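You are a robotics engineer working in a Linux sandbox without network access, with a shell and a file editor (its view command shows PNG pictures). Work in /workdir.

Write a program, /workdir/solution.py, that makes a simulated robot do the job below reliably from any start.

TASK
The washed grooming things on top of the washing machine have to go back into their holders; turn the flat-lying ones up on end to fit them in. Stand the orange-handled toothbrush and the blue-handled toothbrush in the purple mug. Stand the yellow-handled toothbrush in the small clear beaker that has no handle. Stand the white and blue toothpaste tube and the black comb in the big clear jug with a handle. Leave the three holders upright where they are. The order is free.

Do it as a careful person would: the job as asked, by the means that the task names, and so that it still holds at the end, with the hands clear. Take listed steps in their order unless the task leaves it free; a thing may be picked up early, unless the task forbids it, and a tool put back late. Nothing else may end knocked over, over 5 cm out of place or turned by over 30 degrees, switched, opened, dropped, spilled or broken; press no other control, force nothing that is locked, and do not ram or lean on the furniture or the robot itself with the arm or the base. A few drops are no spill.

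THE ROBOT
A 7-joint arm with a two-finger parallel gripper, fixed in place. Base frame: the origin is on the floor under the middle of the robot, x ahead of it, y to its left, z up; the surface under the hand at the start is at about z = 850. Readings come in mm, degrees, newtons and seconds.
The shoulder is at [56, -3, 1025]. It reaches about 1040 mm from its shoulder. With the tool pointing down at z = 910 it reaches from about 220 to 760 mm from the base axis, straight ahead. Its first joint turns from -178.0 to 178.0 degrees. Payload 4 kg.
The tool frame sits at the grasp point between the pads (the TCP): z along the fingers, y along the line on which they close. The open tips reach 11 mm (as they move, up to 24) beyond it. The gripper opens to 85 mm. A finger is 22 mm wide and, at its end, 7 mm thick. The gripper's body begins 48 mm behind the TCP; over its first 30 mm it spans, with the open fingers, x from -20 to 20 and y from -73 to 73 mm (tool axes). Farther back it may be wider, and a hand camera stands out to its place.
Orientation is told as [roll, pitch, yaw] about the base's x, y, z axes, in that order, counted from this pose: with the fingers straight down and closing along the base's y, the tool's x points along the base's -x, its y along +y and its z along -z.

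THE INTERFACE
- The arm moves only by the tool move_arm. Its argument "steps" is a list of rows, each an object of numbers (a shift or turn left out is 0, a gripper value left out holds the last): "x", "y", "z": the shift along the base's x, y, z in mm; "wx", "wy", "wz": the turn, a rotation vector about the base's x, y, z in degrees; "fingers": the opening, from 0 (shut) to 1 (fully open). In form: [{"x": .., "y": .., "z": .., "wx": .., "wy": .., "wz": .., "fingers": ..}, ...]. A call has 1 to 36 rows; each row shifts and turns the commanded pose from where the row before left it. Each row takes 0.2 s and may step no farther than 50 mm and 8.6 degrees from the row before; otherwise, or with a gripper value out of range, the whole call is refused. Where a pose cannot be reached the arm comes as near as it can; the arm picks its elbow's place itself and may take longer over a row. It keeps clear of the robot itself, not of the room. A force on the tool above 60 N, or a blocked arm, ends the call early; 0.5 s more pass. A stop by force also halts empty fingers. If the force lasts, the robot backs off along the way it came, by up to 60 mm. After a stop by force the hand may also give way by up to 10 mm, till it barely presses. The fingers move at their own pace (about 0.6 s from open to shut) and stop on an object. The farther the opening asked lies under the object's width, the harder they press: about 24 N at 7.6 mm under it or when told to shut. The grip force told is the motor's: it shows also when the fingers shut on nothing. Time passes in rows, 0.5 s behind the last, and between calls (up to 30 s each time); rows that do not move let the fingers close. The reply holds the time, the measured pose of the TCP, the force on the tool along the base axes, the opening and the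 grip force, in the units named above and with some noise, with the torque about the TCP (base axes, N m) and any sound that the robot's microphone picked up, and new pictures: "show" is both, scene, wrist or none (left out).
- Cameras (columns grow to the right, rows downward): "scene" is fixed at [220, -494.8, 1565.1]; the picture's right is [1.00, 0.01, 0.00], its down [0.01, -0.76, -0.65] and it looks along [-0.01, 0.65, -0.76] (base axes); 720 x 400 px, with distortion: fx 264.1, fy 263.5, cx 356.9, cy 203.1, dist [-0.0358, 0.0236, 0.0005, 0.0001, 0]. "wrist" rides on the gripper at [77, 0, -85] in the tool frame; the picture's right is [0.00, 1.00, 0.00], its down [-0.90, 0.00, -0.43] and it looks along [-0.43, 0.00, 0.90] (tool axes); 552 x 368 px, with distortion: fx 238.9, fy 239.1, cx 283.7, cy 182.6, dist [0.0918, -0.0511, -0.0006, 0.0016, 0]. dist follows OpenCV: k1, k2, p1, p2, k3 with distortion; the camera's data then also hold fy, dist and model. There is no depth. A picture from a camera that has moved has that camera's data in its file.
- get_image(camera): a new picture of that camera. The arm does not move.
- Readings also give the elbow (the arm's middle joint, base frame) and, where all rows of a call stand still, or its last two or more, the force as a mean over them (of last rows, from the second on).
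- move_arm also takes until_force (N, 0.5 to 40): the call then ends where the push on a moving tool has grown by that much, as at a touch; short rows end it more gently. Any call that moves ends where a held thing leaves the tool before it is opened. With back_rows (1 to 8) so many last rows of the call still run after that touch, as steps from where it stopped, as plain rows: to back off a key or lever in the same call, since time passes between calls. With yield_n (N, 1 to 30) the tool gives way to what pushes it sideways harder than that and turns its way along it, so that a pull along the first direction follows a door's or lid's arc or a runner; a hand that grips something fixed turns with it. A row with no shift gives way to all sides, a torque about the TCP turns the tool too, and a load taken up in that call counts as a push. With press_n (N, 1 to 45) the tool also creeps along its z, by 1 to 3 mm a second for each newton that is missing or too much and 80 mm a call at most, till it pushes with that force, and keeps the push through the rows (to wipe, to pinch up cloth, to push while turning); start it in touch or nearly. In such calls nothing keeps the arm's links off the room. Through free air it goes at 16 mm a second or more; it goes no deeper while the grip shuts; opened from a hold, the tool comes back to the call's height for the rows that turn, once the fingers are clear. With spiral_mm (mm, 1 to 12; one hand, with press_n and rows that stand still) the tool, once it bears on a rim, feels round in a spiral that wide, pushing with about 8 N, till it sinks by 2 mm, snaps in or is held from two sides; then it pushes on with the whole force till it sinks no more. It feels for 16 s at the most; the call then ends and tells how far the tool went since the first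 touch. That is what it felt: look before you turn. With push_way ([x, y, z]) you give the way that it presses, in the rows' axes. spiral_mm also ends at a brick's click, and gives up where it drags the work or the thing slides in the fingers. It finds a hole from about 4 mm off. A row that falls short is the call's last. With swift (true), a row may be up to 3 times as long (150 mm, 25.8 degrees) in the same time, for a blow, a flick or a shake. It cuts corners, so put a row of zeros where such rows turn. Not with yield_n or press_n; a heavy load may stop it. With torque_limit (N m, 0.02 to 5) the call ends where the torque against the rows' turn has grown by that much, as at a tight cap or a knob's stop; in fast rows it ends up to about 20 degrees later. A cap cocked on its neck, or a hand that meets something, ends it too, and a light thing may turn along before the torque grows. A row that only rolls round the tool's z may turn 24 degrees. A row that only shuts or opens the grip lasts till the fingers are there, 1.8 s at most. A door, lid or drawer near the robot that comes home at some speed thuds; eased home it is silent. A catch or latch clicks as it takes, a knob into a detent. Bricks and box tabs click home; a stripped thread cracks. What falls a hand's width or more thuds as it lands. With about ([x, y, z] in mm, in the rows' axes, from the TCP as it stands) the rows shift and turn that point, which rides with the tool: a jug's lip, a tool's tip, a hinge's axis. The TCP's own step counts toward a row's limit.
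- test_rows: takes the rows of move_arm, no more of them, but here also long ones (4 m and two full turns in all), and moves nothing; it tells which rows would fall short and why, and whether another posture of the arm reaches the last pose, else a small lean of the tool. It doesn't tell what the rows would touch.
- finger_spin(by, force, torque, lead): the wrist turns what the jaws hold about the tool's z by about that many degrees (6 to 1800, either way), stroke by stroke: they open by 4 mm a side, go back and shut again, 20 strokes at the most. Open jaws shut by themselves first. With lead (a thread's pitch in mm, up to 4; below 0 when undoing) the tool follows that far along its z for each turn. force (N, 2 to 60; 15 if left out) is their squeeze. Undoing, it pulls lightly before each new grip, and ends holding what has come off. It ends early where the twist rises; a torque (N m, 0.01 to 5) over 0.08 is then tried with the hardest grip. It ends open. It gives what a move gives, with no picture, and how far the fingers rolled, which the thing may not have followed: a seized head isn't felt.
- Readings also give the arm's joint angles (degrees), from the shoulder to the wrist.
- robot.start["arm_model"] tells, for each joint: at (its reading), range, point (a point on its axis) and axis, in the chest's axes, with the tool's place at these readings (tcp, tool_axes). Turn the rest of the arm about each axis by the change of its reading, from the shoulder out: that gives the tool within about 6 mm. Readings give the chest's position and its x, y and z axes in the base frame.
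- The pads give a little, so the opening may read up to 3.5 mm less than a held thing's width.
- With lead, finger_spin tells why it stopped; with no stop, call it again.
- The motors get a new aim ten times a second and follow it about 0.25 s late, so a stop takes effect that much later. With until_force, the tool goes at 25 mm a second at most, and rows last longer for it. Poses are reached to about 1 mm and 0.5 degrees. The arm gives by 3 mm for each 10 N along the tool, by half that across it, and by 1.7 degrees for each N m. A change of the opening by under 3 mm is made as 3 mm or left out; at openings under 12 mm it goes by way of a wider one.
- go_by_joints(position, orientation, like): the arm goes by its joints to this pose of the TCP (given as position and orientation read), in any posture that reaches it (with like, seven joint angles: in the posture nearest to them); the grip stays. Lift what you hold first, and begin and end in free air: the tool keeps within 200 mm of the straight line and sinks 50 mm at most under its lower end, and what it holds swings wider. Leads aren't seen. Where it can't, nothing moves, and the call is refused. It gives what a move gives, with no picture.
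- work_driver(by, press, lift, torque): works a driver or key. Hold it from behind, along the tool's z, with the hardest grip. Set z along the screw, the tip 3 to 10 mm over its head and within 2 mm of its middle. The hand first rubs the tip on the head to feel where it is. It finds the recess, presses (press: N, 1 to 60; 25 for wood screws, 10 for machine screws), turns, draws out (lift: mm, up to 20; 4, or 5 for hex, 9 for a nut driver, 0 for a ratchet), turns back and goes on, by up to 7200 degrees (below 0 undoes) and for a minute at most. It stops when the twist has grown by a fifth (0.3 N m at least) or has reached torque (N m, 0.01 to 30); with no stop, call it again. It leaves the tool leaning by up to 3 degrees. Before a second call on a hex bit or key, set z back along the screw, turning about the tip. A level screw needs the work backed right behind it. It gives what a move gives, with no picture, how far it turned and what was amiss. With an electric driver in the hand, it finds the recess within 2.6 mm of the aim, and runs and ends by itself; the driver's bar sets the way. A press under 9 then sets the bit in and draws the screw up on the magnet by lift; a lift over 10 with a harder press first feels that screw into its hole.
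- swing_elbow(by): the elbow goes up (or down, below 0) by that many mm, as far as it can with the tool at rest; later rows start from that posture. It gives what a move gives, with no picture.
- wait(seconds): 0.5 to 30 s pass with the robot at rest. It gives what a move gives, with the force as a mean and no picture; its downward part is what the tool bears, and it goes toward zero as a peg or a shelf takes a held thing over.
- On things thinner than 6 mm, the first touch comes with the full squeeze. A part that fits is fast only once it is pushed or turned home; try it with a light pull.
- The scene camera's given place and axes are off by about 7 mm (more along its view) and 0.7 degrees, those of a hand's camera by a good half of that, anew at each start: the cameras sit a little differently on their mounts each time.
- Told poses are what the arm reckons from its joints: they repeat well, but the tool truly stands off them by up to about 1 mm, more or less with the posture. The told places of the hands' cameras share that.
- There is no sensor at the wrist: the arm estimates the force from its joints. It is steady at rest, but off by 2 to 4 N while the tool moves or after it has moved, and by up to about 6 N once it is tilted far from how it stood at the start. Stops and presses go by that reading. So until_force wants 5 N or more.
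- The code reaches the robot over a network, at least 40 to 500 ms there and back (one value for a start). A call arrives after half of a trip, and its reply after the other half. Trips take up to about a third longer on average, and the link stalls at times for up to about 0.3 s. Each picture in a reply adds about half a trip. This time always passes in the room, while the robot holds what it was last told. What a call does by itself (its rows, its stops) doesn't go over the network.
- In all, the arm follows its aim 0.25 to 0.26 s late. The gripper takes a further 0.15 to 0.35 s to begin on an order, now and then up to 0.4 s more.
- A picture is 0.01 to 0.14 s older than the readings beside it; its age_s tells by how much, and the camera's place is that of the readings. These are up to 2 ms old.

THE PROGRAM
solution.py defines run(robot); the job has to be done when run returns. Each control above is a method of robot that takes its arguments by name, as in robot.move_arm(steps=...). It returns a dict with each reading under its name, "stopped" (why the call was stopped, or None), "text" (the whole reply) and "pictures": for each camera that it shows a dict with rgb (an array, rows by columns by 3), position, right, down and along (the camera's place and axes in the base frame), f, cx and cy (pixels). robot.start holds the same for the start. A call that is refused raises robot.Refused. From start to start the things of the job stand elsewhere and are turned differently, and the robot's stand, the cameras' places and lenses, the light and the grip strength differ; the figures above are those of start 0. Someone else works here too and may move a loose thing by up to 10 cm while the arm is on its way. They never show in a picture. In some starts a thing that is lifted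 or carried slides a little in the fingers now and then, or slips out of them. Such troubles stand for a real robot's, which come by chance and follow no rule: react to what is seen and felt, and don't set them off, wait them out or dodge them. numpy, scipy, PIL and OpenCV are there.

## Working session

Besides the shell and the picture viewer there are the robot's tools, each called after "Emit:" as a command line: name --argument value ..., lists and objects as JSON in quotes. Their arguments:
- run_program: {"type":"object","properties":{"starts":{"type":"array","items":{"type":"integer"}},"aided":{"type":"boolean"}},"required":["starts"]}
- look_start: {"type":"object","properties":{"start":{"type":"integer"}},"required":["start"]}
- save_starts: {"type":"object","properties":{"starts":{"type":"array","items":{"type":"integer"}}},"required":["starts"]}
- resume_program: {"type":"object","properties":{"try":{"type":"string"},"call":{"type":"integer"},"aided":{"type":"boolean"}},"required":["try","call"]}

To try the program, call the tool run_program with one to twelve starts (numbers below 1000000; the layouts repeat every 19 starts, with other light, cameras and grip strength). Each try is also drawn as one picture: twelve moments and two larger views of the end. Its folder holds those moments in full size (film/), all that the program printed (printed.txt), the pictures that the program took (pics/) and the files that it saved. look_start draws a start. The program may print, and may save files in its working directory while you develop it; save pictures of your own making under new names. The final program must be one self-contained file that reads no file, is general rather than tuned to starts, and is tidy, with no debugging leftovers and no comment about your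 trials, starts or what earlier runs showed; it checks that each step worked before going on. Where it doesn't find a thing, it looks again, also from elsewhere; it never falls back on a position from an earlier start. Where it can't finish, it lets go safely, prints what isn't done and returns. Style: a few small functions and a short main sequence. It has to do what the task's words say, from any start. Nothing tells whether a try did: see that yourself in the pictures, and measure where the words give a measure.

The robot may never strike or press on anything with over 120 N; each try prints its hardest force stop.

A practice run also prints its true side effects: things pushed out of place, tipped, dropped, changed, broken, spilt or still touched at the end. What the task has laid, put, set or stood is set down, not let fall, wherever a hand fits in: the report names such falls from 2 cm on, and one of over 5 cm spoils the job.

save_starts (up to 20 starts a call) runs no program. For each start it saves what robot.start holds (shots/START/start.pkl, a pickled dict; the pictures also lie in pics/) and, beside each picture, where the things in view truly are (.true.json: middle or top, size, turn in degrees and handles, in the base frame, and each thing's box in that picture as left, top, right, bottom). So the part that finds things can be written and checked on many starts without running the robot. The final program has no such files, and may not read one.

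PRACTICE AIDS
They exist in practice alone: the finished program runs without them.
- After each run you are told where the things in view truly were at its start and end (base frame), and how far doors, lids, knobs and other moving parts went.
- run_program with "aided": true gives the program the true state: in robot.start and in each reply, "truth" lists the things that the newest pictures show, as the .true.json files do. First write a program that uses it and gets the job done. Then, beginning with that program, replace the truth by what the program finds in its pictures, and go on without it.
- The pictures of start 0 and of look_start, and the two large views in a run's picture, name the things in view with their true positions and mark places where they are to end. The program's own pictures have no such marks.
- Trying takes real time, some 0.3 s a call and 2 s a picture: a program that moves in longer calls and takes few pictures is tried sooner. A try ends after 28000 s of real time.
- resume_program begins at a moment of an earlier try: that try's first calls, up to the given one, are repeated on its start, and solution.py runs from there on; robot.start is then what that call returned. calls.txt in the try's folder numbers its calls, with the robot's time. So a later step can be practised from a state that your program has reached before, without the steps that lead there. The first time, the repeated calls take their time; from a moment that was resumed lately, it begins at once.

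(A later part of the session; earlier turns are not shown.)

View /workdir/v/scene0.png

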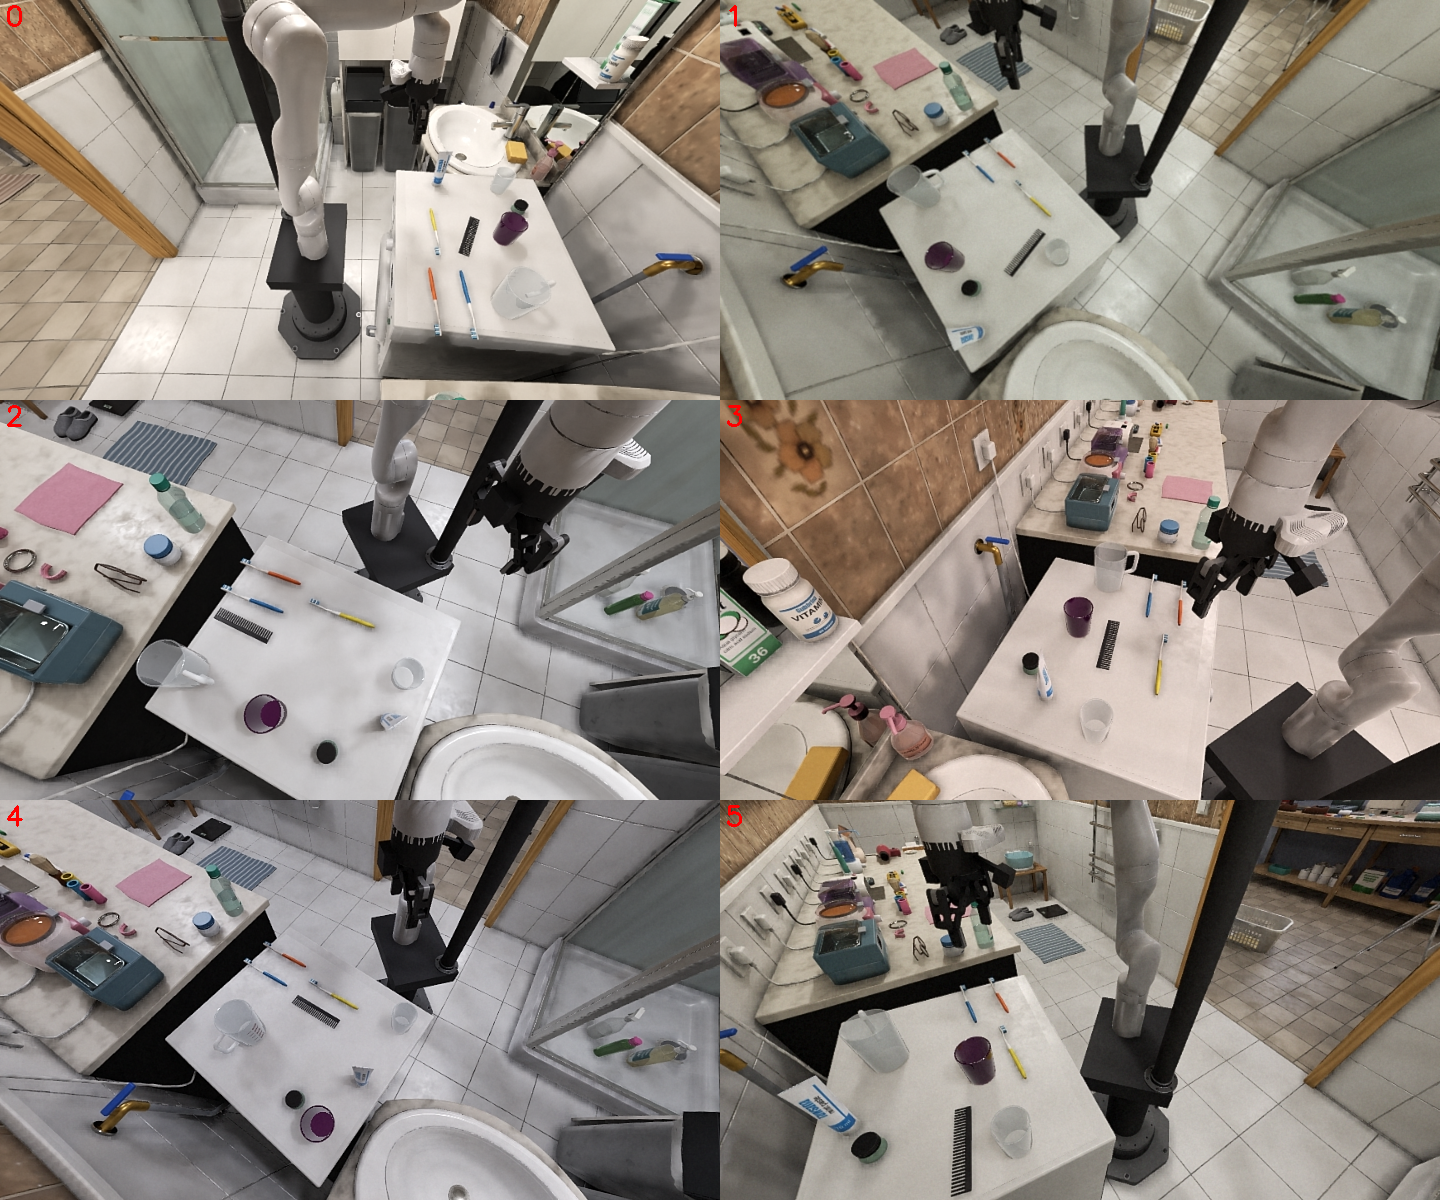

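View /workdir/v/wrist0.png

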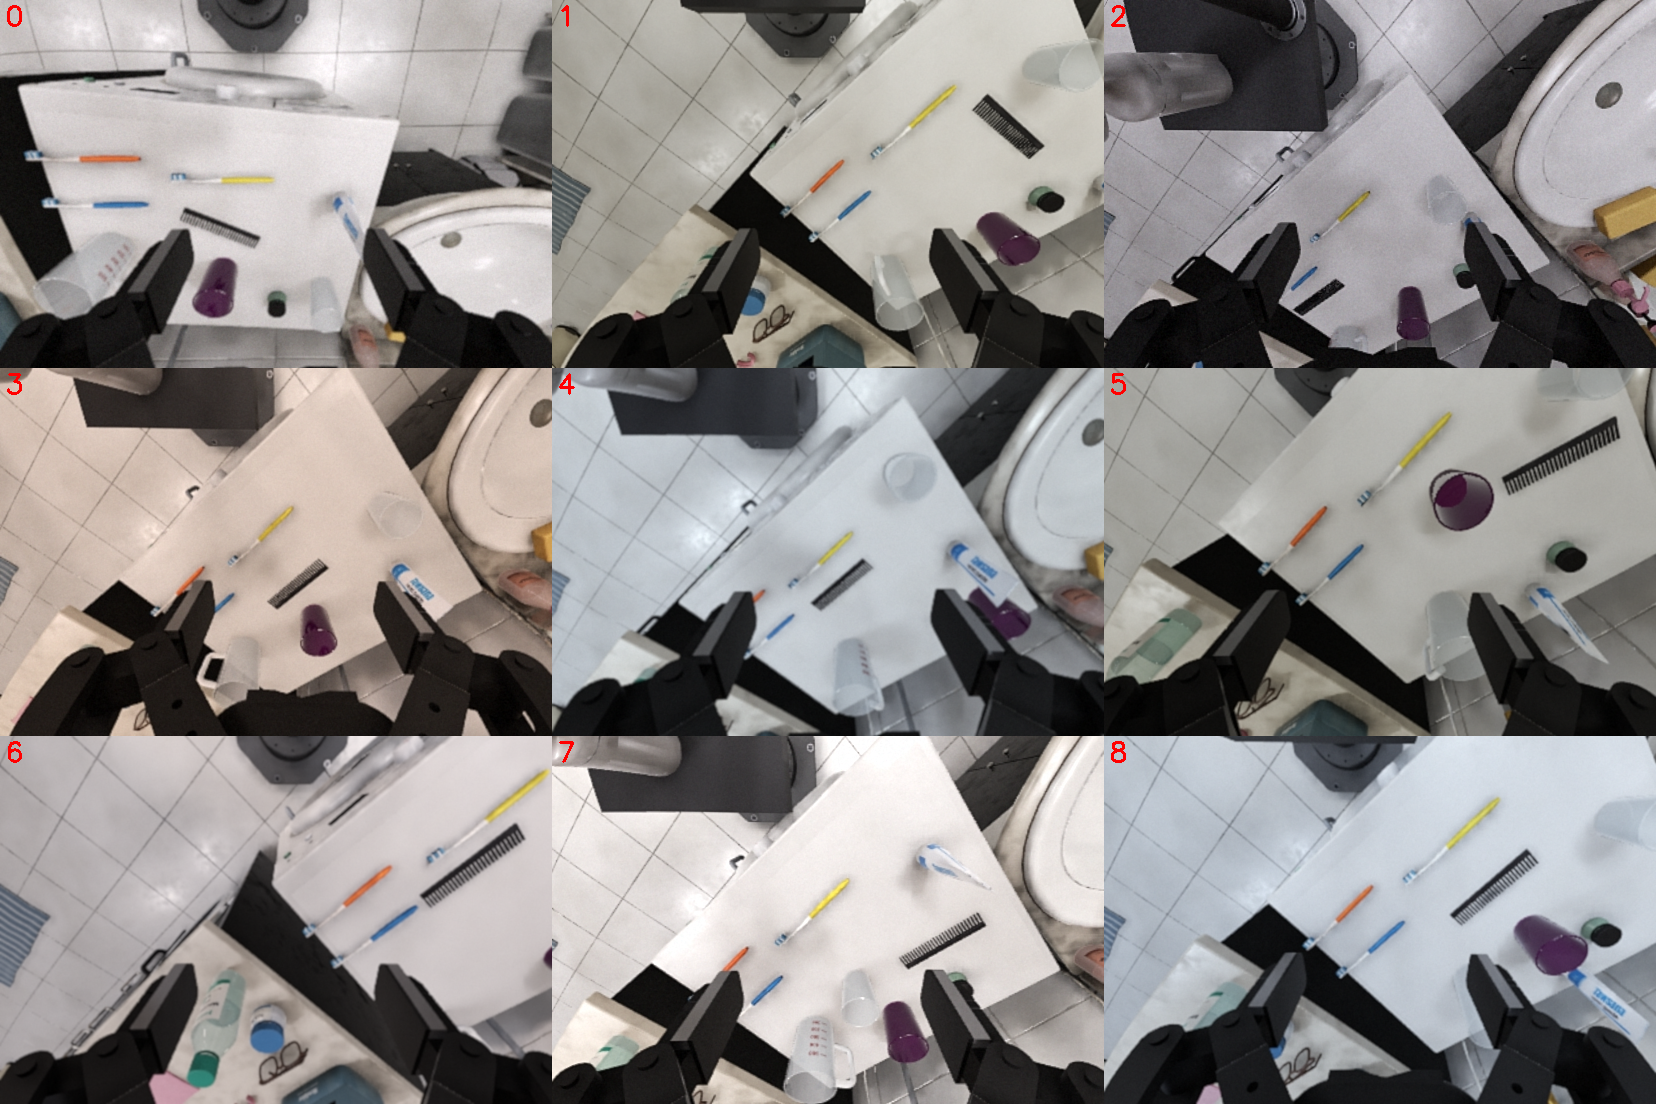

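View /workdir/v/scene1.png

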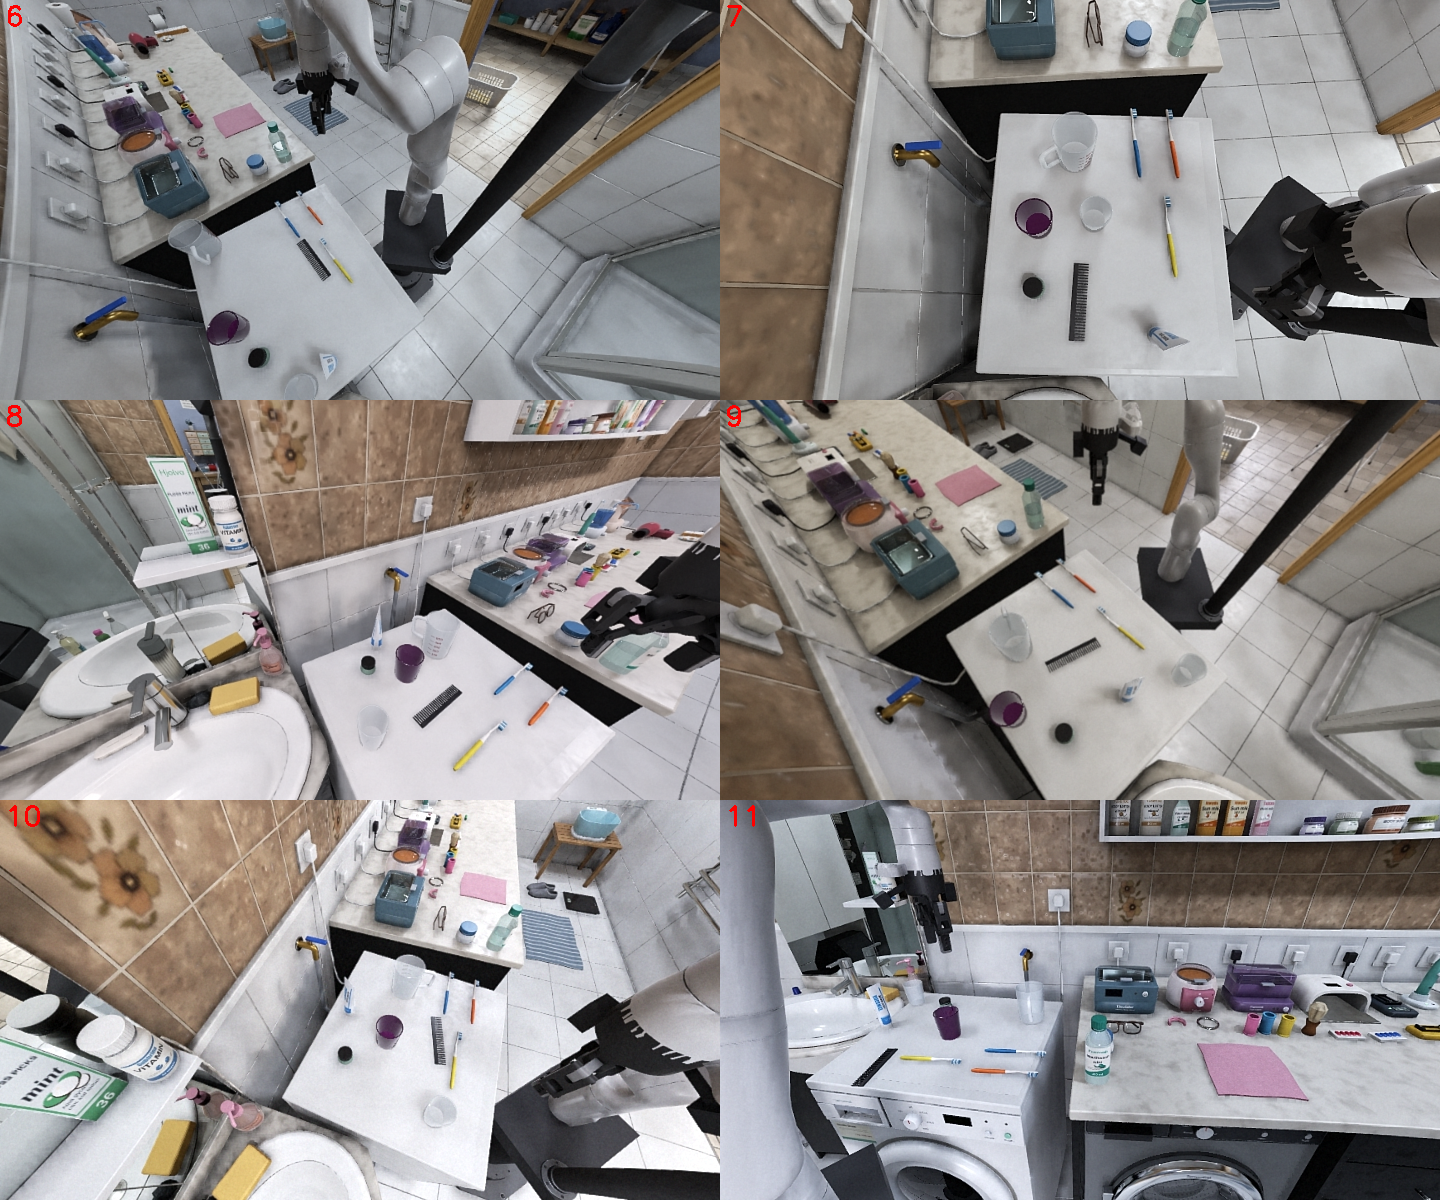

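View /workdir/v/scene2.png

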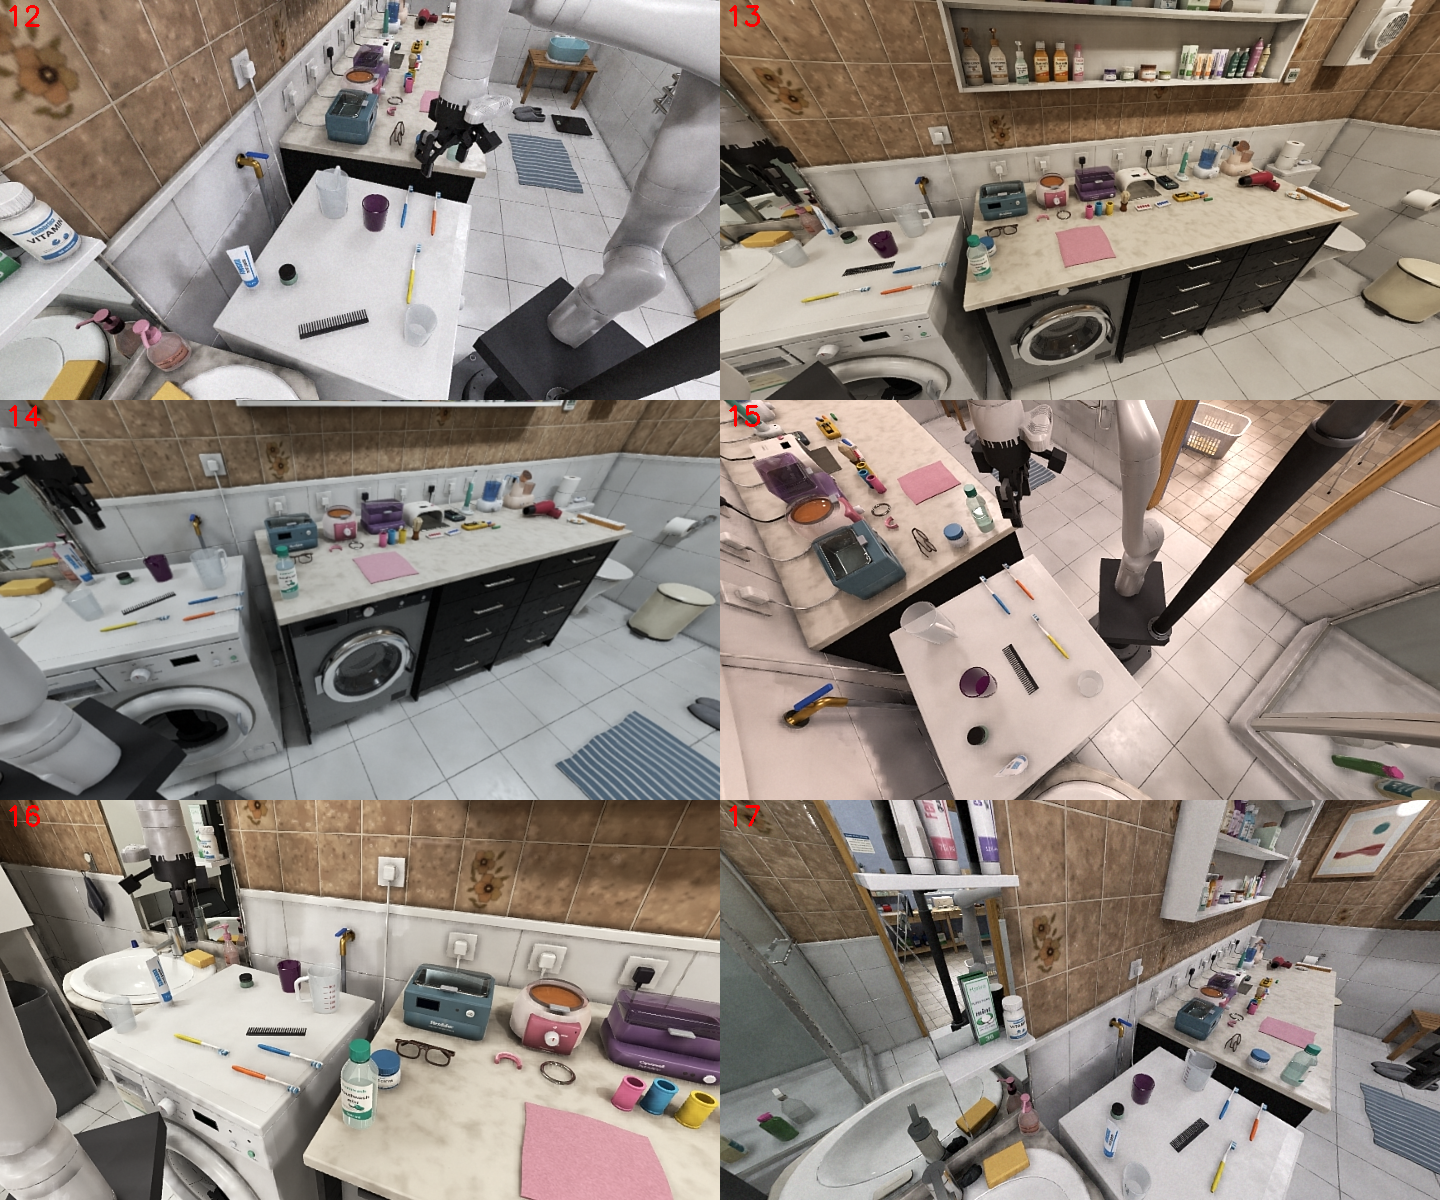

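```bash
cd /workdir; cat > lay.py <<'E'
import json,pickle,numpy as np,cv2
def layout(s):
    th={};br=[]
    for c in ('scene','wrist'):
        for t in json.load(open(f'shots/{s}/pics/000_{c}.true.json'))['things']:
            if t['name']=='toothbrush':
                if t['centre'] not in [b['centre'] for b in br]: br.append(t)
            else: th[t['name']]=t
    return th,br
if __name__=='__main__':
    W=np.full((4*330,5*330,3),255,np.uint8)
    for s in range(19):
        th,br=layout(s)
        a=0 if s==0 else np.radians(-45)
        R=np.array([[np.cos(a),-np.sin(a)],[np.sin(a),np.cos(a)]])
        o=np.array([421,-221])-R@np.array(br[0]['centre'][:2])
        f=lambda p:(R@np.array(p[:2])+o)
        ox,oy=(s%5)*330,(s//5)*330
        px=lambda q:(int(ox+140-q[1]*0.36),int(oy+320-q[0]*0.36))
        cv2.circle(W,px(o),8,(0,0,0),-1); cv2.putText(W,str(s),(ox+5,oy+20),0,.6,(0,0,255),2)
        cv2.rectangle(W,(ox,oy),(ox+330,oy+330),(200,200,200))
        for b,c in zip(br,[(0,128,255),(255,0,0),(0,220,220)]):
            q=f(b['centre']); cv2.line(W,px(q+[0,92]),px(q-[0,92]),c,4)
        out=[]
        for n,r,c in (('purple tooth mug',38,(128,0,128)),('rinsing beaker',33,(150,150,150)),('measuring jug',48,(0,150,0)),('mint paste tube',20,(255,128,0))):
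            q=f(th[n]['centre']); cv2.circle(W,px(q),int(r*.36),c,2); y=np.radians(th[n]['yaw'])+a
            cv2.line(W,px(q),px(q+1.5*r*np.array([np.cos(y),np.sin(y)])),c,1)
            out.append((q.round().tolist(),int(np.hypot(*th[n]['centre'][:2]))))
        q=f(th['comb']['centre']);y=np.radians(th['comb']['yaw'])+a;d=80*np.array([np.cos(y),np.sin(y)])
        cv2.line(W,px(q-d),px(q+d),(0,0,0),10)
        cv2.circle(W,px(np.array([720,50])),8,(0,80,0),-1); cv2.circle(W,px(np.array([380,-470])),11,(100,200,0),-1)
        print(s,'base',o.round(),out)
    cv2.imwrite('v/lay.png',W)
E
python3 lay.py
python3 -c "
import cv2,numpy as np
c=[cv2.imread(f'shots/{s}/pics/000_scene.png')[y:y+200,x:x+200] for s,x,y in ((3,450,40),(5,140,0),(2,460,0),(12,380,20),(11,100,0),(16,70,0))]
c=[cv2.resize(i,None,fx=2.5,fy=2.5,interpolation=cv2.INTER_CUBIC) for i in c]
cv2.imwrite('v/hand.png',np.vstack([np.hstack(c[:3]),np.hstack(c[3:])]))"
```

```text
0 base [0. 0.] [([679.0, -16.0], 679), ([732.0, 201.0], 759), ([638.0, -225.0], 676), ([506.0, 224.0], 553)]
1 base [ 0. 50.] [([765.0, -5.0], 767), ([537.0, 212.0], 560), ([684.0, -245.0], 744), ([827.0, 202.0], 840)]
2 base [50. 50.] [([743.0, -47.0], 700), ([558.0, 205.0], 531), ([731.0, -254.0], 745), ([663.0, 203.0], 631)]
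3 base [ 50. 100.] [([690.0, -49.0], 657), ([584.0, 218.0], 546), ([628.0, -258.0], 679), ([714.0, 163.0], 666)]
4 base [ 0. 99.] [([782.0, 189.0], 786), ([441.0, 232.0], 459), ([714.0, -126.0], 748), ([636.0, 217.0], 646)]
5 base [50. 50.] [([546.0, 33.0], 496), ([531.0, 223.0], 511), ([734.0, -140.0], 709), ([809.0, 27.0], 759)]
6 base [50. 50.] [([793.0, 1.0], 744), ([707.0, 227.0], 680), ([779.0, -273.0], 797), ([630.0, 223.0], 605)]
7 base [50. 50.] [([757.0, -36.0], 712), ([630.0, -40.0], 587), ([683.0, -190.0], 676), ([524.0, 213.0], 501)]
8 base [50. 50.] [([695.0, 19.0], 645), ([608.0, 205.0], 579), ([734.0, -116.0], 703), ([826.0, 27.0], 776)]
9 base [50. -0.] [([830.0, -19.0], 780), ([454.0, 216.0], 457), ([708.0, -172.0], 679), ([599.0, 144.0], 567)]
10 base [50. 50.] [([669.0, 9.0], 620), ([499.0, 184.0], 469), ([638.0, -196.0], 637), ([807.0, -51.0], 764)]
11 base [ 0. 50.] [([595.0, 4.0], 596), ([802.0, 231.0], 822), ([689.0, -244.0], 748), ([627.0, 243.0], 656)]
12 base [ 0. 50.] [([596.0, -134.0], 623), ([438.0, 169.0], 453), ([730.0, -184.0], 766), ([850.0, 141.0], 854)]
13 base [50. -0.] [([639.0, -85.0], 595), ([678.0, 222.0], 666), ([756.0, -177.0], 727), ([826.0, 176.0], 795)]
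14 base [ 50. 100.] [([748.0, -29.0], 709), ([567.0, 146.0], 518), ([644.0, -236.0], 681), ([811.0, 227.0], 770)]
15 base [50. 50.] [([692.0, 5.0], 643), ([473.0, 198.0], 448), ([702.0, -209.0], 701), ([724.0, 222.0], 695)]
16 base [50. -0.] [([810.0, -51.0], 761), ([442.0, 258.0], 468), ([736.0, -194.0], 712), ([577.0, 250.0], 582)]
17 base [ 50. 100.] [([752.0, -15.0], 710), ([608.0, 248.0], 577), ([656.0, -242.0], 695), ([708.0, 222.0], 668)]
18 base [ 0. 99.] [([829.0, -66.0], 845), ([700.0, -37.0], 712), ([729.0, -196.0], 786), ([695.0, 176.0], 698)]
```

View /workdir/v/lay.png

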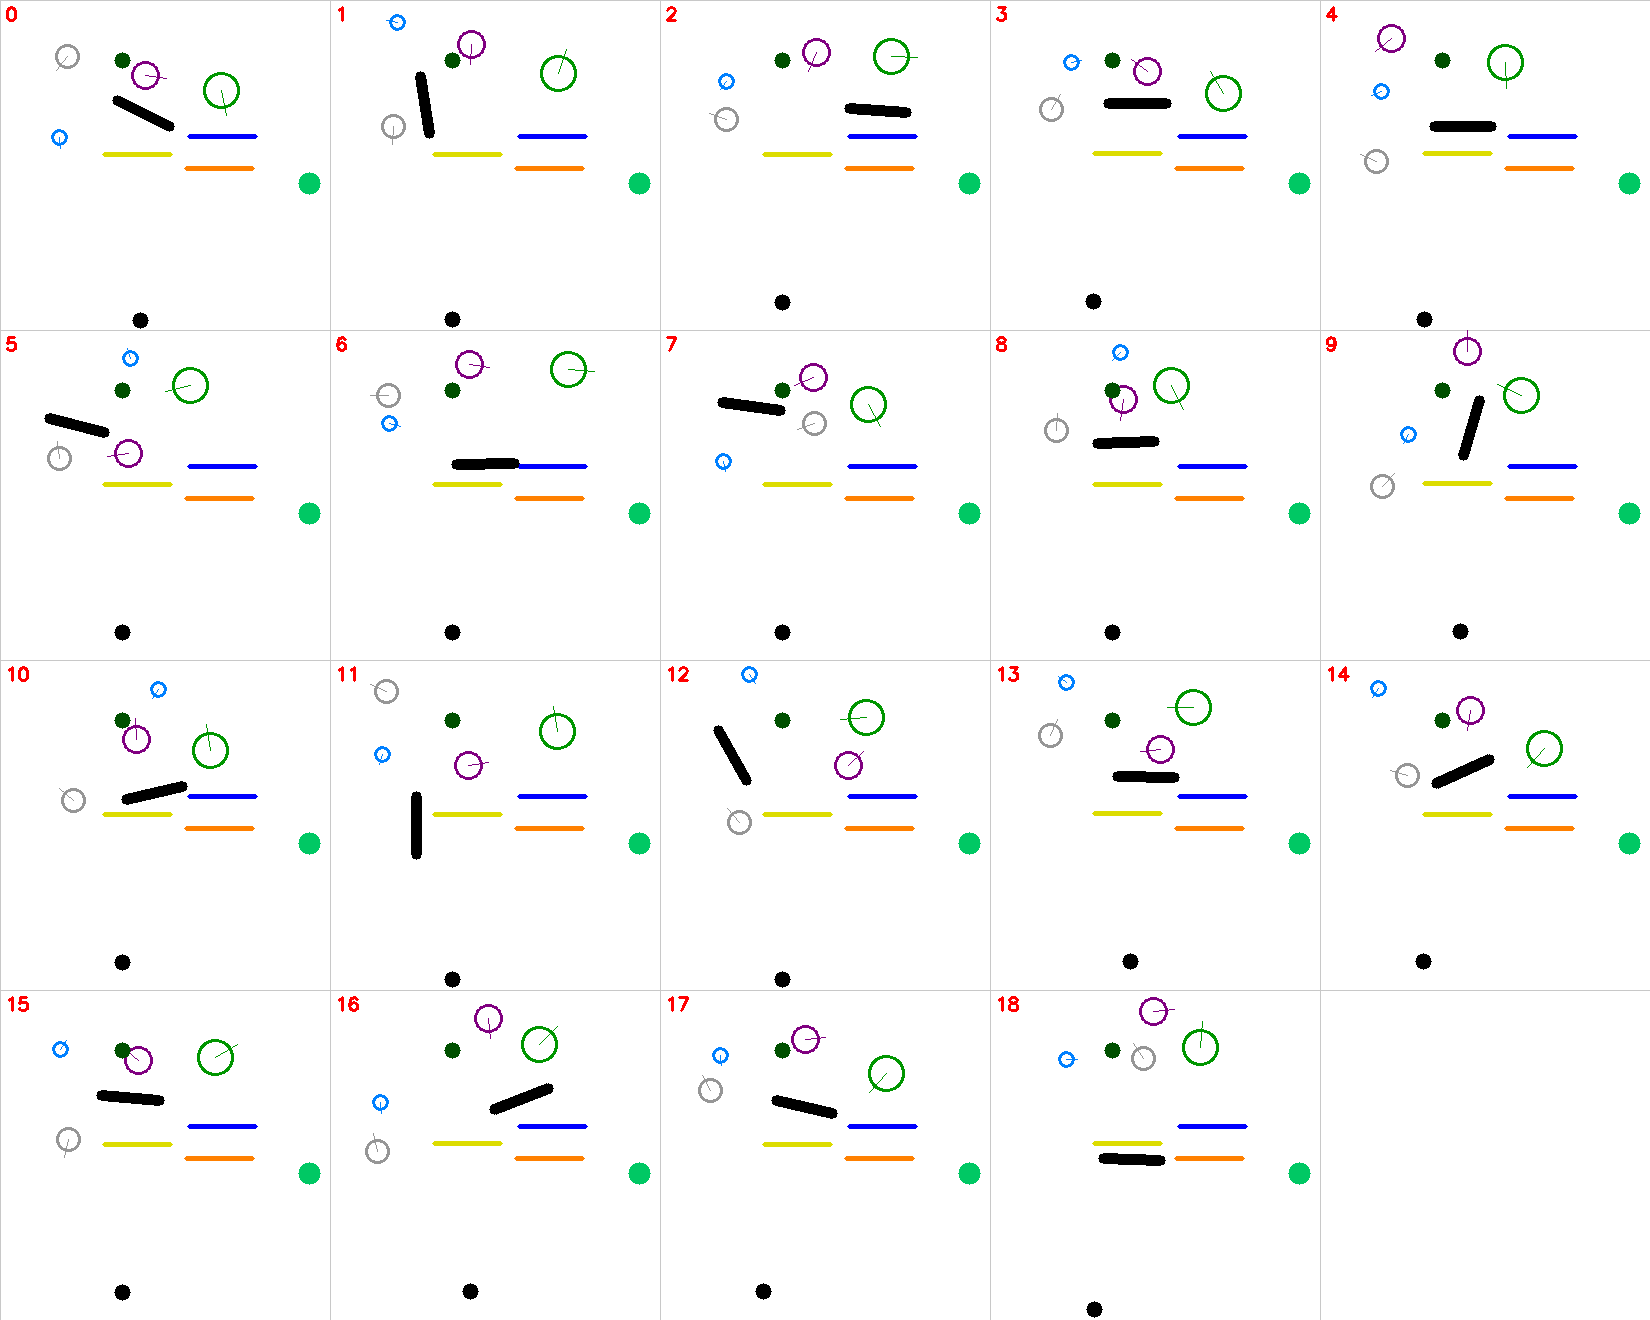

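View /workdir/v/hand.png

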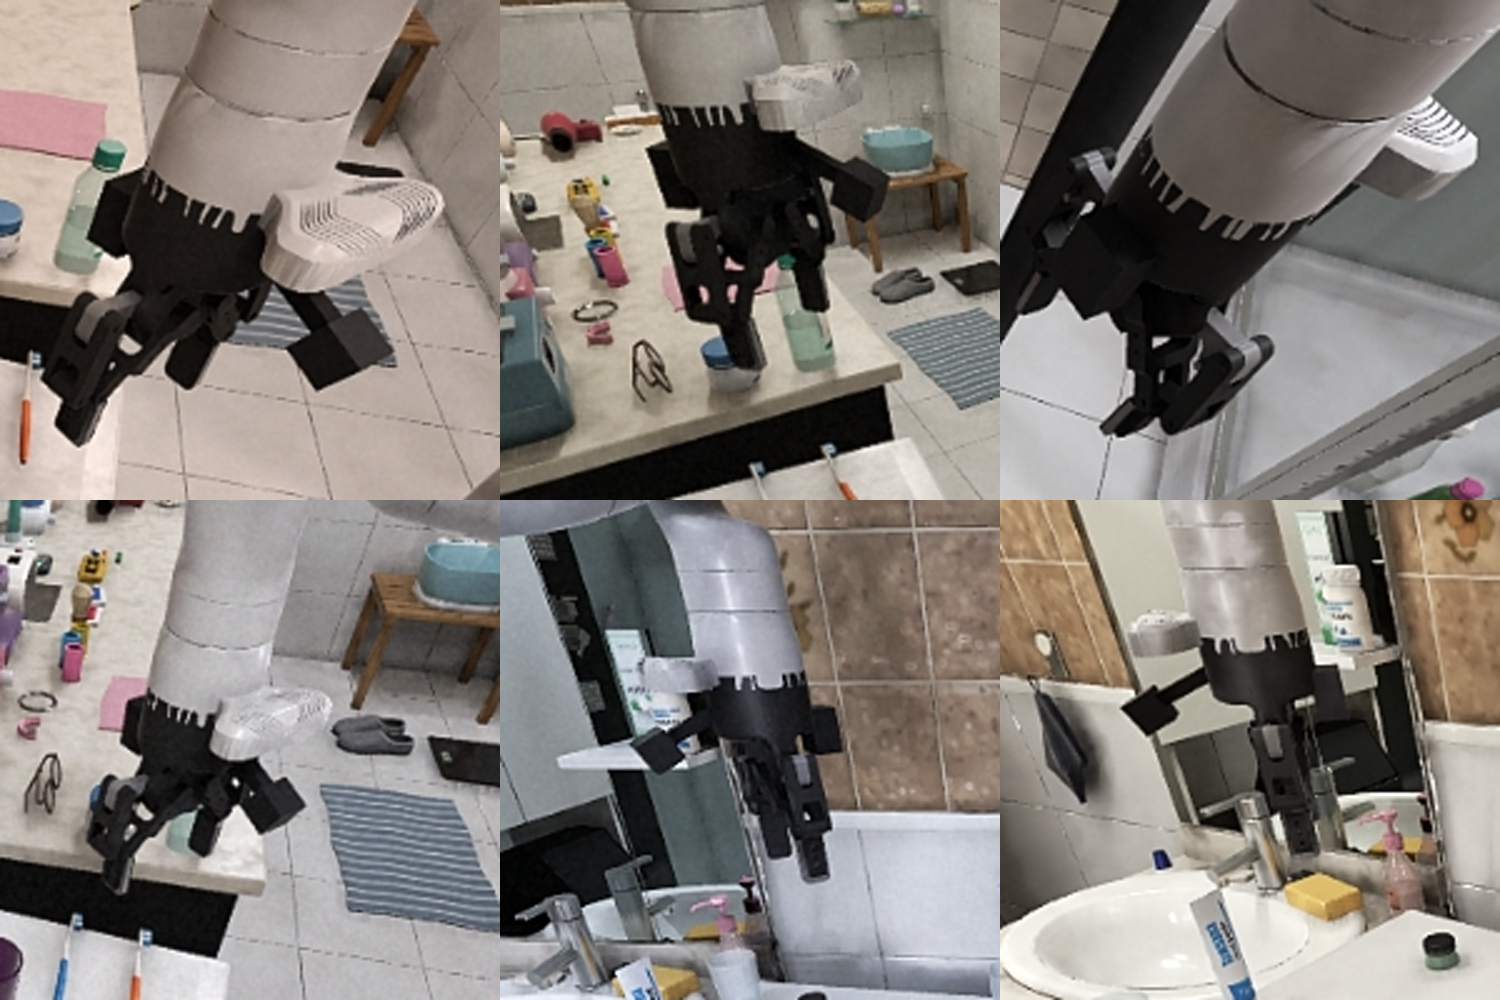

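```bash
cd /workdir; cat > base_dev.py <<'E'
import numpy as np, pickle, cv2
from scipy.spatial.transform import Rotation as Rot
R0=np.diag([-1.,1,-1])
class Arm:
    def __init__(s,robot):
        s.r=robot; s.now=robot.start; s.log=[]
    @property
    def p(s): return np.array(s.now['position'],float)
    @property
    def R(s): return Rot.from_euler('xyz',s.now['orientation'],degrees=True).as_matrix()@R0
    def rows(s,p,R,step=40,turn=7,f=None):
        d=np.array(p,float)-s.p; w=Rot.from_matrix(R@s.R.T).as_rotvec(degrees=True)
        n=int(max(1,np.ceil(np.linalg.norm(d)/step),np.ceil(np.linalg.norm(w)/turn)))
        row=dict(zip(('x','y','z','wx','wy','wz'),map(float,np.r_[d,w]/n)))
        if f is not None: row['fingers']=f
        return [dict(row) for _ in range(n)]
    def go(s,p,R=None,step=40,turn=7,f=None,show=None,tag='',**k):
        R=s.R if R is None else R
        rows=s.rows(p,R,step,turn,f)
        while len(rows)>36:
            s.now=s.r.move_arm(steps=rows[:36],**k); rows=rows[36:]
        if show: k['show']=show
        s.now=s.r.move_arm(steps=rows,**k)
        e=Rot.from_matrix(R@s.R.T).magnitude()*57.3
        print(tag,'t',s.now['time_s'],'err',(s.p-p).round(1),round(e,1),'j',s.now['joint angles'],'F',s.now['ft_force'],'w',s.now['width'],s.now['finger_force'],s.now['stopped'])
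        if show: s.log.append((tag,dict(s.now)))
        return s.now
    def save(s): pickle.dump((s.r.start,s.log),open('log.pkl','wb'))
def tool(yaw,tilt=0):
    # camera side points to azimuth yaw+180; tilt>0 swings the fingers toward the camera side
    return Rot.from_euler('z',yaw,degrees=True).as_matrix()@Rot.from_euler('y',tilt,degrees=True).as_matrix()@R0
E
cat base_dev.py > solution.py; cat >> solution.py <<'E'
def run(robot):
    a=Arm(robot)
    print(robot.start.keys())
    print(a.go([380,60,1166],tool(20),show='both',tag='a')['text'])
    a.go([420,0,1100],tool(-90+360-180*0,0) if False else tool(-45),show='both',tag='b')
    a.go([461,-16,1000],tool(-90,30),show='both',tag='c')
    print(robot.test_rows(steps=[dict(z=-100),dict(x=600)]))
    print(robot.test_rows(steps=[dict(z=50),dict(wz=170),dict(wz=170)]))
    a.go([461,-16,930],tool(-90,30),show='both',tag='d',f=0.4)
    a.go([461,-16,890],tool(-90,30),show='both',tag='e',f=0.4)
    r=a.go([461,-16,865],tool(-90,30),step=1.5,tag='touch',until_force=6); print(r['text'])
    print(robot.wait(seconds=0.5)['text'])
    for i in range(4): a.go(a.p+[0,0,1],tag='up')
    r=a.go(a.p,f=0,show='both',tag='grip'); print(r['text'])
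    a.go(a.p+[0,0,60],show='both',tag='lift')
    a.go([500,0,1100],tool(-90,-45),show='both',tag='turn')
    a.go([600,-16,1100],tool(-40,-45),show='both',tag='near')
    a.go([679,-16,1070],tool(-40,-45),show='both',tag='over')
    a.save()
E
```

```text
(no output)
```

Emit:
run_program --starts '[0]' --aided true

```text
start 0: the program ran to its end; ended at 31 s after 18 calls; force stops 0; side effects: yellow toothbrush is still touched; picture: runs/002_start0/film.png
truly, at the start (base frame, mm): toothbrush middle [421.0, -221.0, 856.0], turned 22.0 degrees; purple tooth mug middle [679.0, -16.0, 894.0], turned -98.0 degrees; toothbrush middle [510.0, -229.0, 856.0], turned 22.0 degrees; mint paste tube middle [506.0, 224.0, 929.0], turned -176.0 degrees; measuring jug middle [638.0, -225.0, 913.0], turned -167.0 degrees; comb middle [574.0, -10.0, 852.0], turned 63.0 degrees; toothbrush middle [461.0, 6.0, 856.0], turned 22.0 degrees; rinsing beaker middle [732.0, 201.0, 893.0], turned 142.0 degrees; washing machine programme dial middle [324.0, 10.0, 760.0], turned to 0.0 degrees (shut 0.0, open 300.0); washing machine soap drawer middle [427.0, 195.0, 747.0], slid to 0.0 (shut 0.0, open 160.0)
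truly, at the end (base frame, mm): toothbrush middle [421.0, -221.0, 856.0], turned 22.0 degrees; purple tooth mug middle [679.0, -16.0, 894.0], turned -98.0 degrees; toothbrush middle [510.0, -229.0, 856.0], turned 22.0 degrees; mint paste tube middle [506.0, 224.0, 929.0], turned -176.0 degrees; measuring jug middle [638.0, -225.0, 913.0], turned -167.0 degrees; comb middle [574.0, -10.0, 852.0], turned 63.0 degrees; toothbrush middle [690.0, -30.0, 1042.0], turned -40.0 degrees; rinsing beaker middle [732.0, 201.0, 893.0], turned 142.0 degrees; hair wax jar lid middle [770.0, 100.0, 883.0], turned -90.0 degrees; hair wax jar middle [770.0, 100.0, 867.0], turned -90.0 degrees; washer tap lever middle [961.0, -170.0, 1010.0], turned to 90.0 degrees (shut 0.0, open 90.0)
truly, parts that move: washing machine programme dial turns from 0 (shut) to 300 (open) degrees: 0 at the start, 0 to 0 on the way, 0 at the end; washing machine soap drawer slides from 0 (shut) to 160 (open) mm: 0 at the start, 0 to 0 on the way, 0 at the end; washer tap lever turns from 0 (shut) to 90 (open) degrees: 90 at the start, 90 to 90 on the way, 90 at the end
the row's line, as far along as the tool got
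time_s: 14.5
position: [461.7, -16.4, 875.6]
orientation: [0.0, 30.1, -90.3]
ft_force: [-0.4, -0.6, 2.5]
ft_torque: [-0.01, -0.07, 0.03]
width: 34.3
finger_force: 0.1
joint angles: [-56.3, 45.1, -52.7, 104.4, 6.2, 51.1, 97.0]
elbow: [217.0, -248.9, 1326.0]
joints allow a turn about the tool's z of: [330.0, -140.0]
chest position: [-0.3, -0.1, 1024.8]
chest axes: [[1.0, 0.0, 0.0], [0.0, 1.0, 0.0], [0.0, 0.0, 1.0]]
stopped in row 13: the force on the tool changed by as much as was asked; the commanded pose now lies on the row's line, as far along as the tool got
time_s: 15.8
position: [461.9, -16.3, 875.6]
orientation: [0.0, 30.1, -90.3]
ft_force: [0.0, -0.4, 2.0]
mean force: [-0.1, -0.42, 1.95]
ft_torque: [-0.01, -0.04, 0.05]
width: 34.3
finger_force: 0.1
joint angles: [-56.2, 45.1, -52.7, 104.4, 6.2, 51.1, 97.0]
elbow: [217.0, -248.9, 1326.0]
chest position: [-0.3, -0.1, 1024.8]
chest axes: [[1.0, 0.0, 0.0], [0.0, 1.0, 0.0], [0.0, 0.0, 1.0]]
up t 16.8 err [0.2 0.  0.1] 0.0 j [-56.3, 45.0, -52.7, 104.4, 6.1, 51.2, 97.0] F [0.3, -0.7, 2.0] w 34.3 0.1 None
up t 17.8 err [0. 0. 0.] 0.0 j [-56.3, 44.9, -52.8, 104.3, 6.1, 51.4, 97.0] F [0.0, 0.2, 1.6] w 34.3 0.0 None
up t 18.7 err [-0.1 -0.1  0. ] 0.0 j [-56.4, 44.8, -52.9, 104.2, 6.0, 51.5, 96.9] F [0.4, 0.2, 1.0] w 34.3 0.1 None
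up t 19.7 err [0.  0.9 0.2] 0.0 j [-56.3, 44.6, -53.0, 104.2, 5.9, 51.6, 96.8] F [0.8, 0.5, 1.3] w 34.3 0.0 None
grip t 21.1 err [-0.1 -0.4  0. ] 0.1 j [-56.4, 44.6, -53.0, 104.2, 5.9, 51.6, 96.9] F [-0.1, 0.0, 1.5] w 10.0 24.3 None
time_s: 21.1
position: [461.7, -16.0, 879.9]
orientation: [0.0, 30.1, -90.2]
ft_force: [-0.1, 0.0, 1.5]
mean force: [0.01, 0.02, 1.36]
ft_torque: [0.03, -0.07, -0.03]
width: 10.0
finger_force: 24.3
joint angles: [-56.4, 44.6, -53.0, 104.2, 5.9, 51.6, 96.9]
elbow: [214.9, -246.9, 1328.0]
joints allow a turn about the tool's z of: [330.0, -140.0]
chest position: [-0.3, -0.1, 1024.8]
chest axes: [[1.0, 0.0, 0.0], [0.0, 1.0, 0.0], [0.0, 0.0, 1.0]]
lift t 22.5 err [-0.6 -0.1  0. ] 0.1 j [-58.8, 39.1, -56.7, 100.2, 2.5, 60.2, 96.2] F [0.4, -0.3, 1.0] w 10.0 23.7 None
turn t 25.8 err [0.2 0.3 0.7] 0.3 j [5.6, 30.9, -35.1, 77.3, 51.6, 107.2, 50.6] F [0.9, -0.9, -0.9] w 10.0 23.9 None
near t 28.6 err [ 0.   1.  -0.7] 0.6 j [-16.4, 19.4, -46.6, 97.1, 64.0, 64.3, 86.5] F [-1.0, 0.0, -0.8] w 10.0 24.0 None
over t 30.4 err [ 0.2 -0.3 -0.8] 0.2 j [-11.7, 31.6, -43.6, 85.9, 70.4, 66.7, 87.1] F [-0.4, 0.1, 0.0] w 10.0 23.9 None
```

```bash
cd /workdir; ls runs/002_start0 runs/002_start0/pics; head -48 runs/002_start0/printed.txt | cut -c1-900; cat runs/002_start0/calls.txt | cut -c1-200
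```

```text
runs/002_start0:
calls.txt
film
film.png
log.pkl
pics
printed.txt
solution.py

runs/002_start0/pics:
000_scene.json
000_scene.png
000_wrist.json
000_wrist.png
001_scene.json
001_scene.png
001_wrist.json
001_wrist.png
002_scene.json
002_scene.png
002_wrist.json
002_wrist.png
003_scene.json
003_scene.png
003_wrist.json
003_wrist.png
006_scene.json
006_scene.png
006_wrist.json
006_wrist.png
007_scene.json
007_scene.png
007_wrist.json
007_wrist.png
015_scene.json
015_scene.png
015_wrist.json
015_wrist.png
016_scene.json
016_scene.png
016_wrist.json
016_wrist.png
017_scene.json
017_scene.png
017_wrist.json
017_wrist.png
018_scene.json
018_scene.png
018_wrist.json
018_wrist.png
019_scene.json
019_scene.png
019_wrist.json
019_wrist.png
dict_keys(['stopped', 'text', 'time_s', 'position', 'orientation', 'ft_force', 'ft_torque', 'width', 'finger_force', 'joint angles', 'elbow', 'chest position', 'chest axes', 'truth', 'pictures', 'arm_model'])
a t 1.3 err [-0.1 -0.3  0.3] 0.4 j [-55.0, 23.1, -97.3, 81.3, 23.1, 100.5, 162.0] F [0.1, -1.0, 0.1] w 85.2 0.0 None
time_s: 1.3
position: [379.9, 59.7, 1166.3]
orientation: [0.3, -0.2, 20.2]
ft_force: [0.1, -1.0, 0.1]
ft_torque: [0.08, 0.23, 0.0]
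width: 85.2
finger_force: 0.0
joint angles: [-55.0, 23.1, -97.3, 81.3, 23.1, 100.5, 162.0]
elbow: [140.9, -138.0, 1414.0]
joints allow a turn about the tool's z of: [360.0, -40.0]
chest position: [-0.3, -0.1, 1024.8]
chest axes: [[1.0, 0.0, 0.0], [0.0, 1.0, 0.0], [0.0, 0.0, 1.0]]
b t 4.3 err [-0.3 -0.1 -0.2] 0.8 j [-53.4, 18.4, -72.0, 87.7, 17.2, 87.1, 115.8] F [0.0, -0.5, 0.0] w 85.2 0.0 None
c t 7.0 err [ 0.4  0.5 -0.1] 0.4 j [-60.2, 34.7, -59.8, 94.1, -0.2, 69.7, 95.2] F [1.1, -0.5, 2.5] w 85.2 0.1 None
{'stopped': None, 'text': 'would fall short: row 2 (row 2: joint 4 at its end (1 is at the shoulder); short by 301.0 mm and 0.0 degrees; no clear posture reaches the last pose from here)', 'would fall short': 'row 2 (row 2: joint 4 at its end (1 is at the shoulder); short by 301.0 mm and 0.0 degrees; no clear posture reaches the last pose from here)', 'truth': [{'name': 'toothbrush', 'centre': [421.0, -221.0, 856.0], 'size': [12.0, 17.0, 184.0], 'yaw': 22.0, 'tilt': 90, 'foot_top_z': [850.0, 862.0]}, {'name': 'purple tooth mug', 'centre': [679.0, -16.0, 894.0], 'size': [76.0, 72.0, 88.0], 'yaw': -98.0, 'tilt': 0, 'foot_top_z': [850.0, 938.0]}, {'name': 'toothbrush', 'centre': [510.0, -229.0, 856.0], 'size': [12.0, 17.0, 184.0], 'yaw': 22.0, 'tilt': 90, 'foot_top_z': [850.0, 862.0]}, {'name': 'mint paste tube', 'centre': [506.0, 224.0, 929.0], 'size': [48.0, 35.0, 158.0], 'yaw': -176.0, '
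{'stopped': None, 'text': 'would fall short: row 2, 3 (row 2: joint 6, 7 at its end (1 is at the shoulder); short by 3.0 mm and 51.0 degrees; another posture of the arm reaches the last pose)', 'would fall short': 'row 2, 3 (row 2: joint 6, 7 at its end (1 is at the shoulder); short by 3.0 mm and 51.0 degrees; another posture of the arm reaches the last pose)', 'truth': [{'name': 'toothbrush', 'centre': [421.0, -221.0, 856.0], 'size': [12.0, 17.0, 184.0], 'yaw': 22.0, 'tilt': 90, 'foot_top_z': [850.0, 862.0]}, {'name': 'purple tooth mug', 'centre': [679.0, -16.0, 894.0], 'size': [76.0, 72.0, 88.0], 'yaw': -98.0, 'tilt': 0, 'foot_top_z': [850.0, 938.0]}, {'name': 'toothbrush', 'centre': [510.0, -229.0, 856.0], 'size': [12.0, 17.0, 184.0], 'yaw': 22.0, 'tilt': 90, 'foot_top_z': [850.0, 862.0]}, {'name': 'mint paste tube', 'centre': [506.0, 224.0, 929.0], 'size': [48.0, 35.0, 158.0], 'yaw':
d t 9.5 err [-0.4 -0.3  0. ] 0.4 j [-58.5, 39.9, -56.3, 101.1, 3.2, 58.7, 96.6] F [-0.3, 0.2, 1.1] w 34.3 0.1 None
e t 10.9 err [-0.2  0.4  0.3] 0.2 j [-56.9, 43.6, -53.7, 103.8, 5.3, 52.9, 96.8] F [-0.5, -0.1, 1.9] w 34.3 0.0 None
touch t 14.5 err [ 0.7 -0.4 10.6] 0.3 j [-56.3, 45.1, -52.7, 104.4, 6.2, 51.1, 97.0] F [-0.4, -0.6, 2.5] w 34.3 0.1 stopped in row 13: the force on the tool changed by as much as was asked; the commanded pose now lies on the row's line, as far along as the tool got
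time_s: 14.5
position: [461.7, -16.4, 875.6]
orientation: [0.0, 30.1, -90.3]
ft_force: [-0.4, -0.6, 2.5]
ft_torque: [-0.01, -0.07, 0.03]
width: 34.3
finger_force: 0.1
joint angles: [-56.3, 45.1, -52.7, 104.4, 6.2, 51.1, 97.0]
elbow: [217.0, -248.9, 1326.0]
joints allow a turn about the tool's z of: [330.0, -140.0]
chest position: [-0.3, -0.1, 1024.8]
chest axes: [[1.0, 0.0, 0.0], [0.0, 1.0, 0.0], [0.0, 0.0, 1.0]]
stopped in row 13: the force on the tool changed by as much as was asked; the commanded pose now lies on the row's line, as far along as the tool got
time_s: 15.8
position: [461.9, -16.3, 875.6]
orientation: [0.0, 30.1, -90.3]
ft_force: [0.0, -0.4, 2.0]
mean force: [-0.1, -0.42, 1.95]
ft_torque: [-0.01, -0.04, 0.05]
width: 34.3
finger_force: 0.1
joint angles: [-56.2, 45.1, -52.7, 104.4, 6.2, 51.1, 97.0]
elbow: [217.0, -248.9, 1326.0]
chest position: [-0.3, -0.1, 1024.8]
chest axes: [[1.0, 0.0, 0.0], [0.0, 1.0, 0.0], [0.0, 0.0, 1.0]]
up t 16.8 err [0.2 0.  0.1] 0.0 j [-56.3, 45.0, -52.7, 104.4, 6.1, 51.2, 97.0] F [0.3, -0.7, 2.0] w 34.3 0.1 None
up t 17.8 err [0. 0. 0.] 0.0 j [-56.3, 44.9, -52.8, 104.3, 6.1, 51.4, 97.0] F [0.0, 0.2, 1.6] w 34.3 0.0 None
1 1.3 s move_arm
2 4.3 s move_arm
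3 7.0 s move_arm
4 7.5 s test_rows
5 7.8 s test_rows
6 9.5 s move_arm
7 10.9 s move_arm
8 14.5 s move_arm
9 15.8 s wait
10 16.8 s move_arm
11 17.8 s move_arm
12 18.7 s move_arm
13 19.7 s move_arm
14 21.1 s move_arm
15 22.5 s move_arm
16 25.8 s move_arm
17 28.6 s move_arm
18 30.4 s move_arm
```

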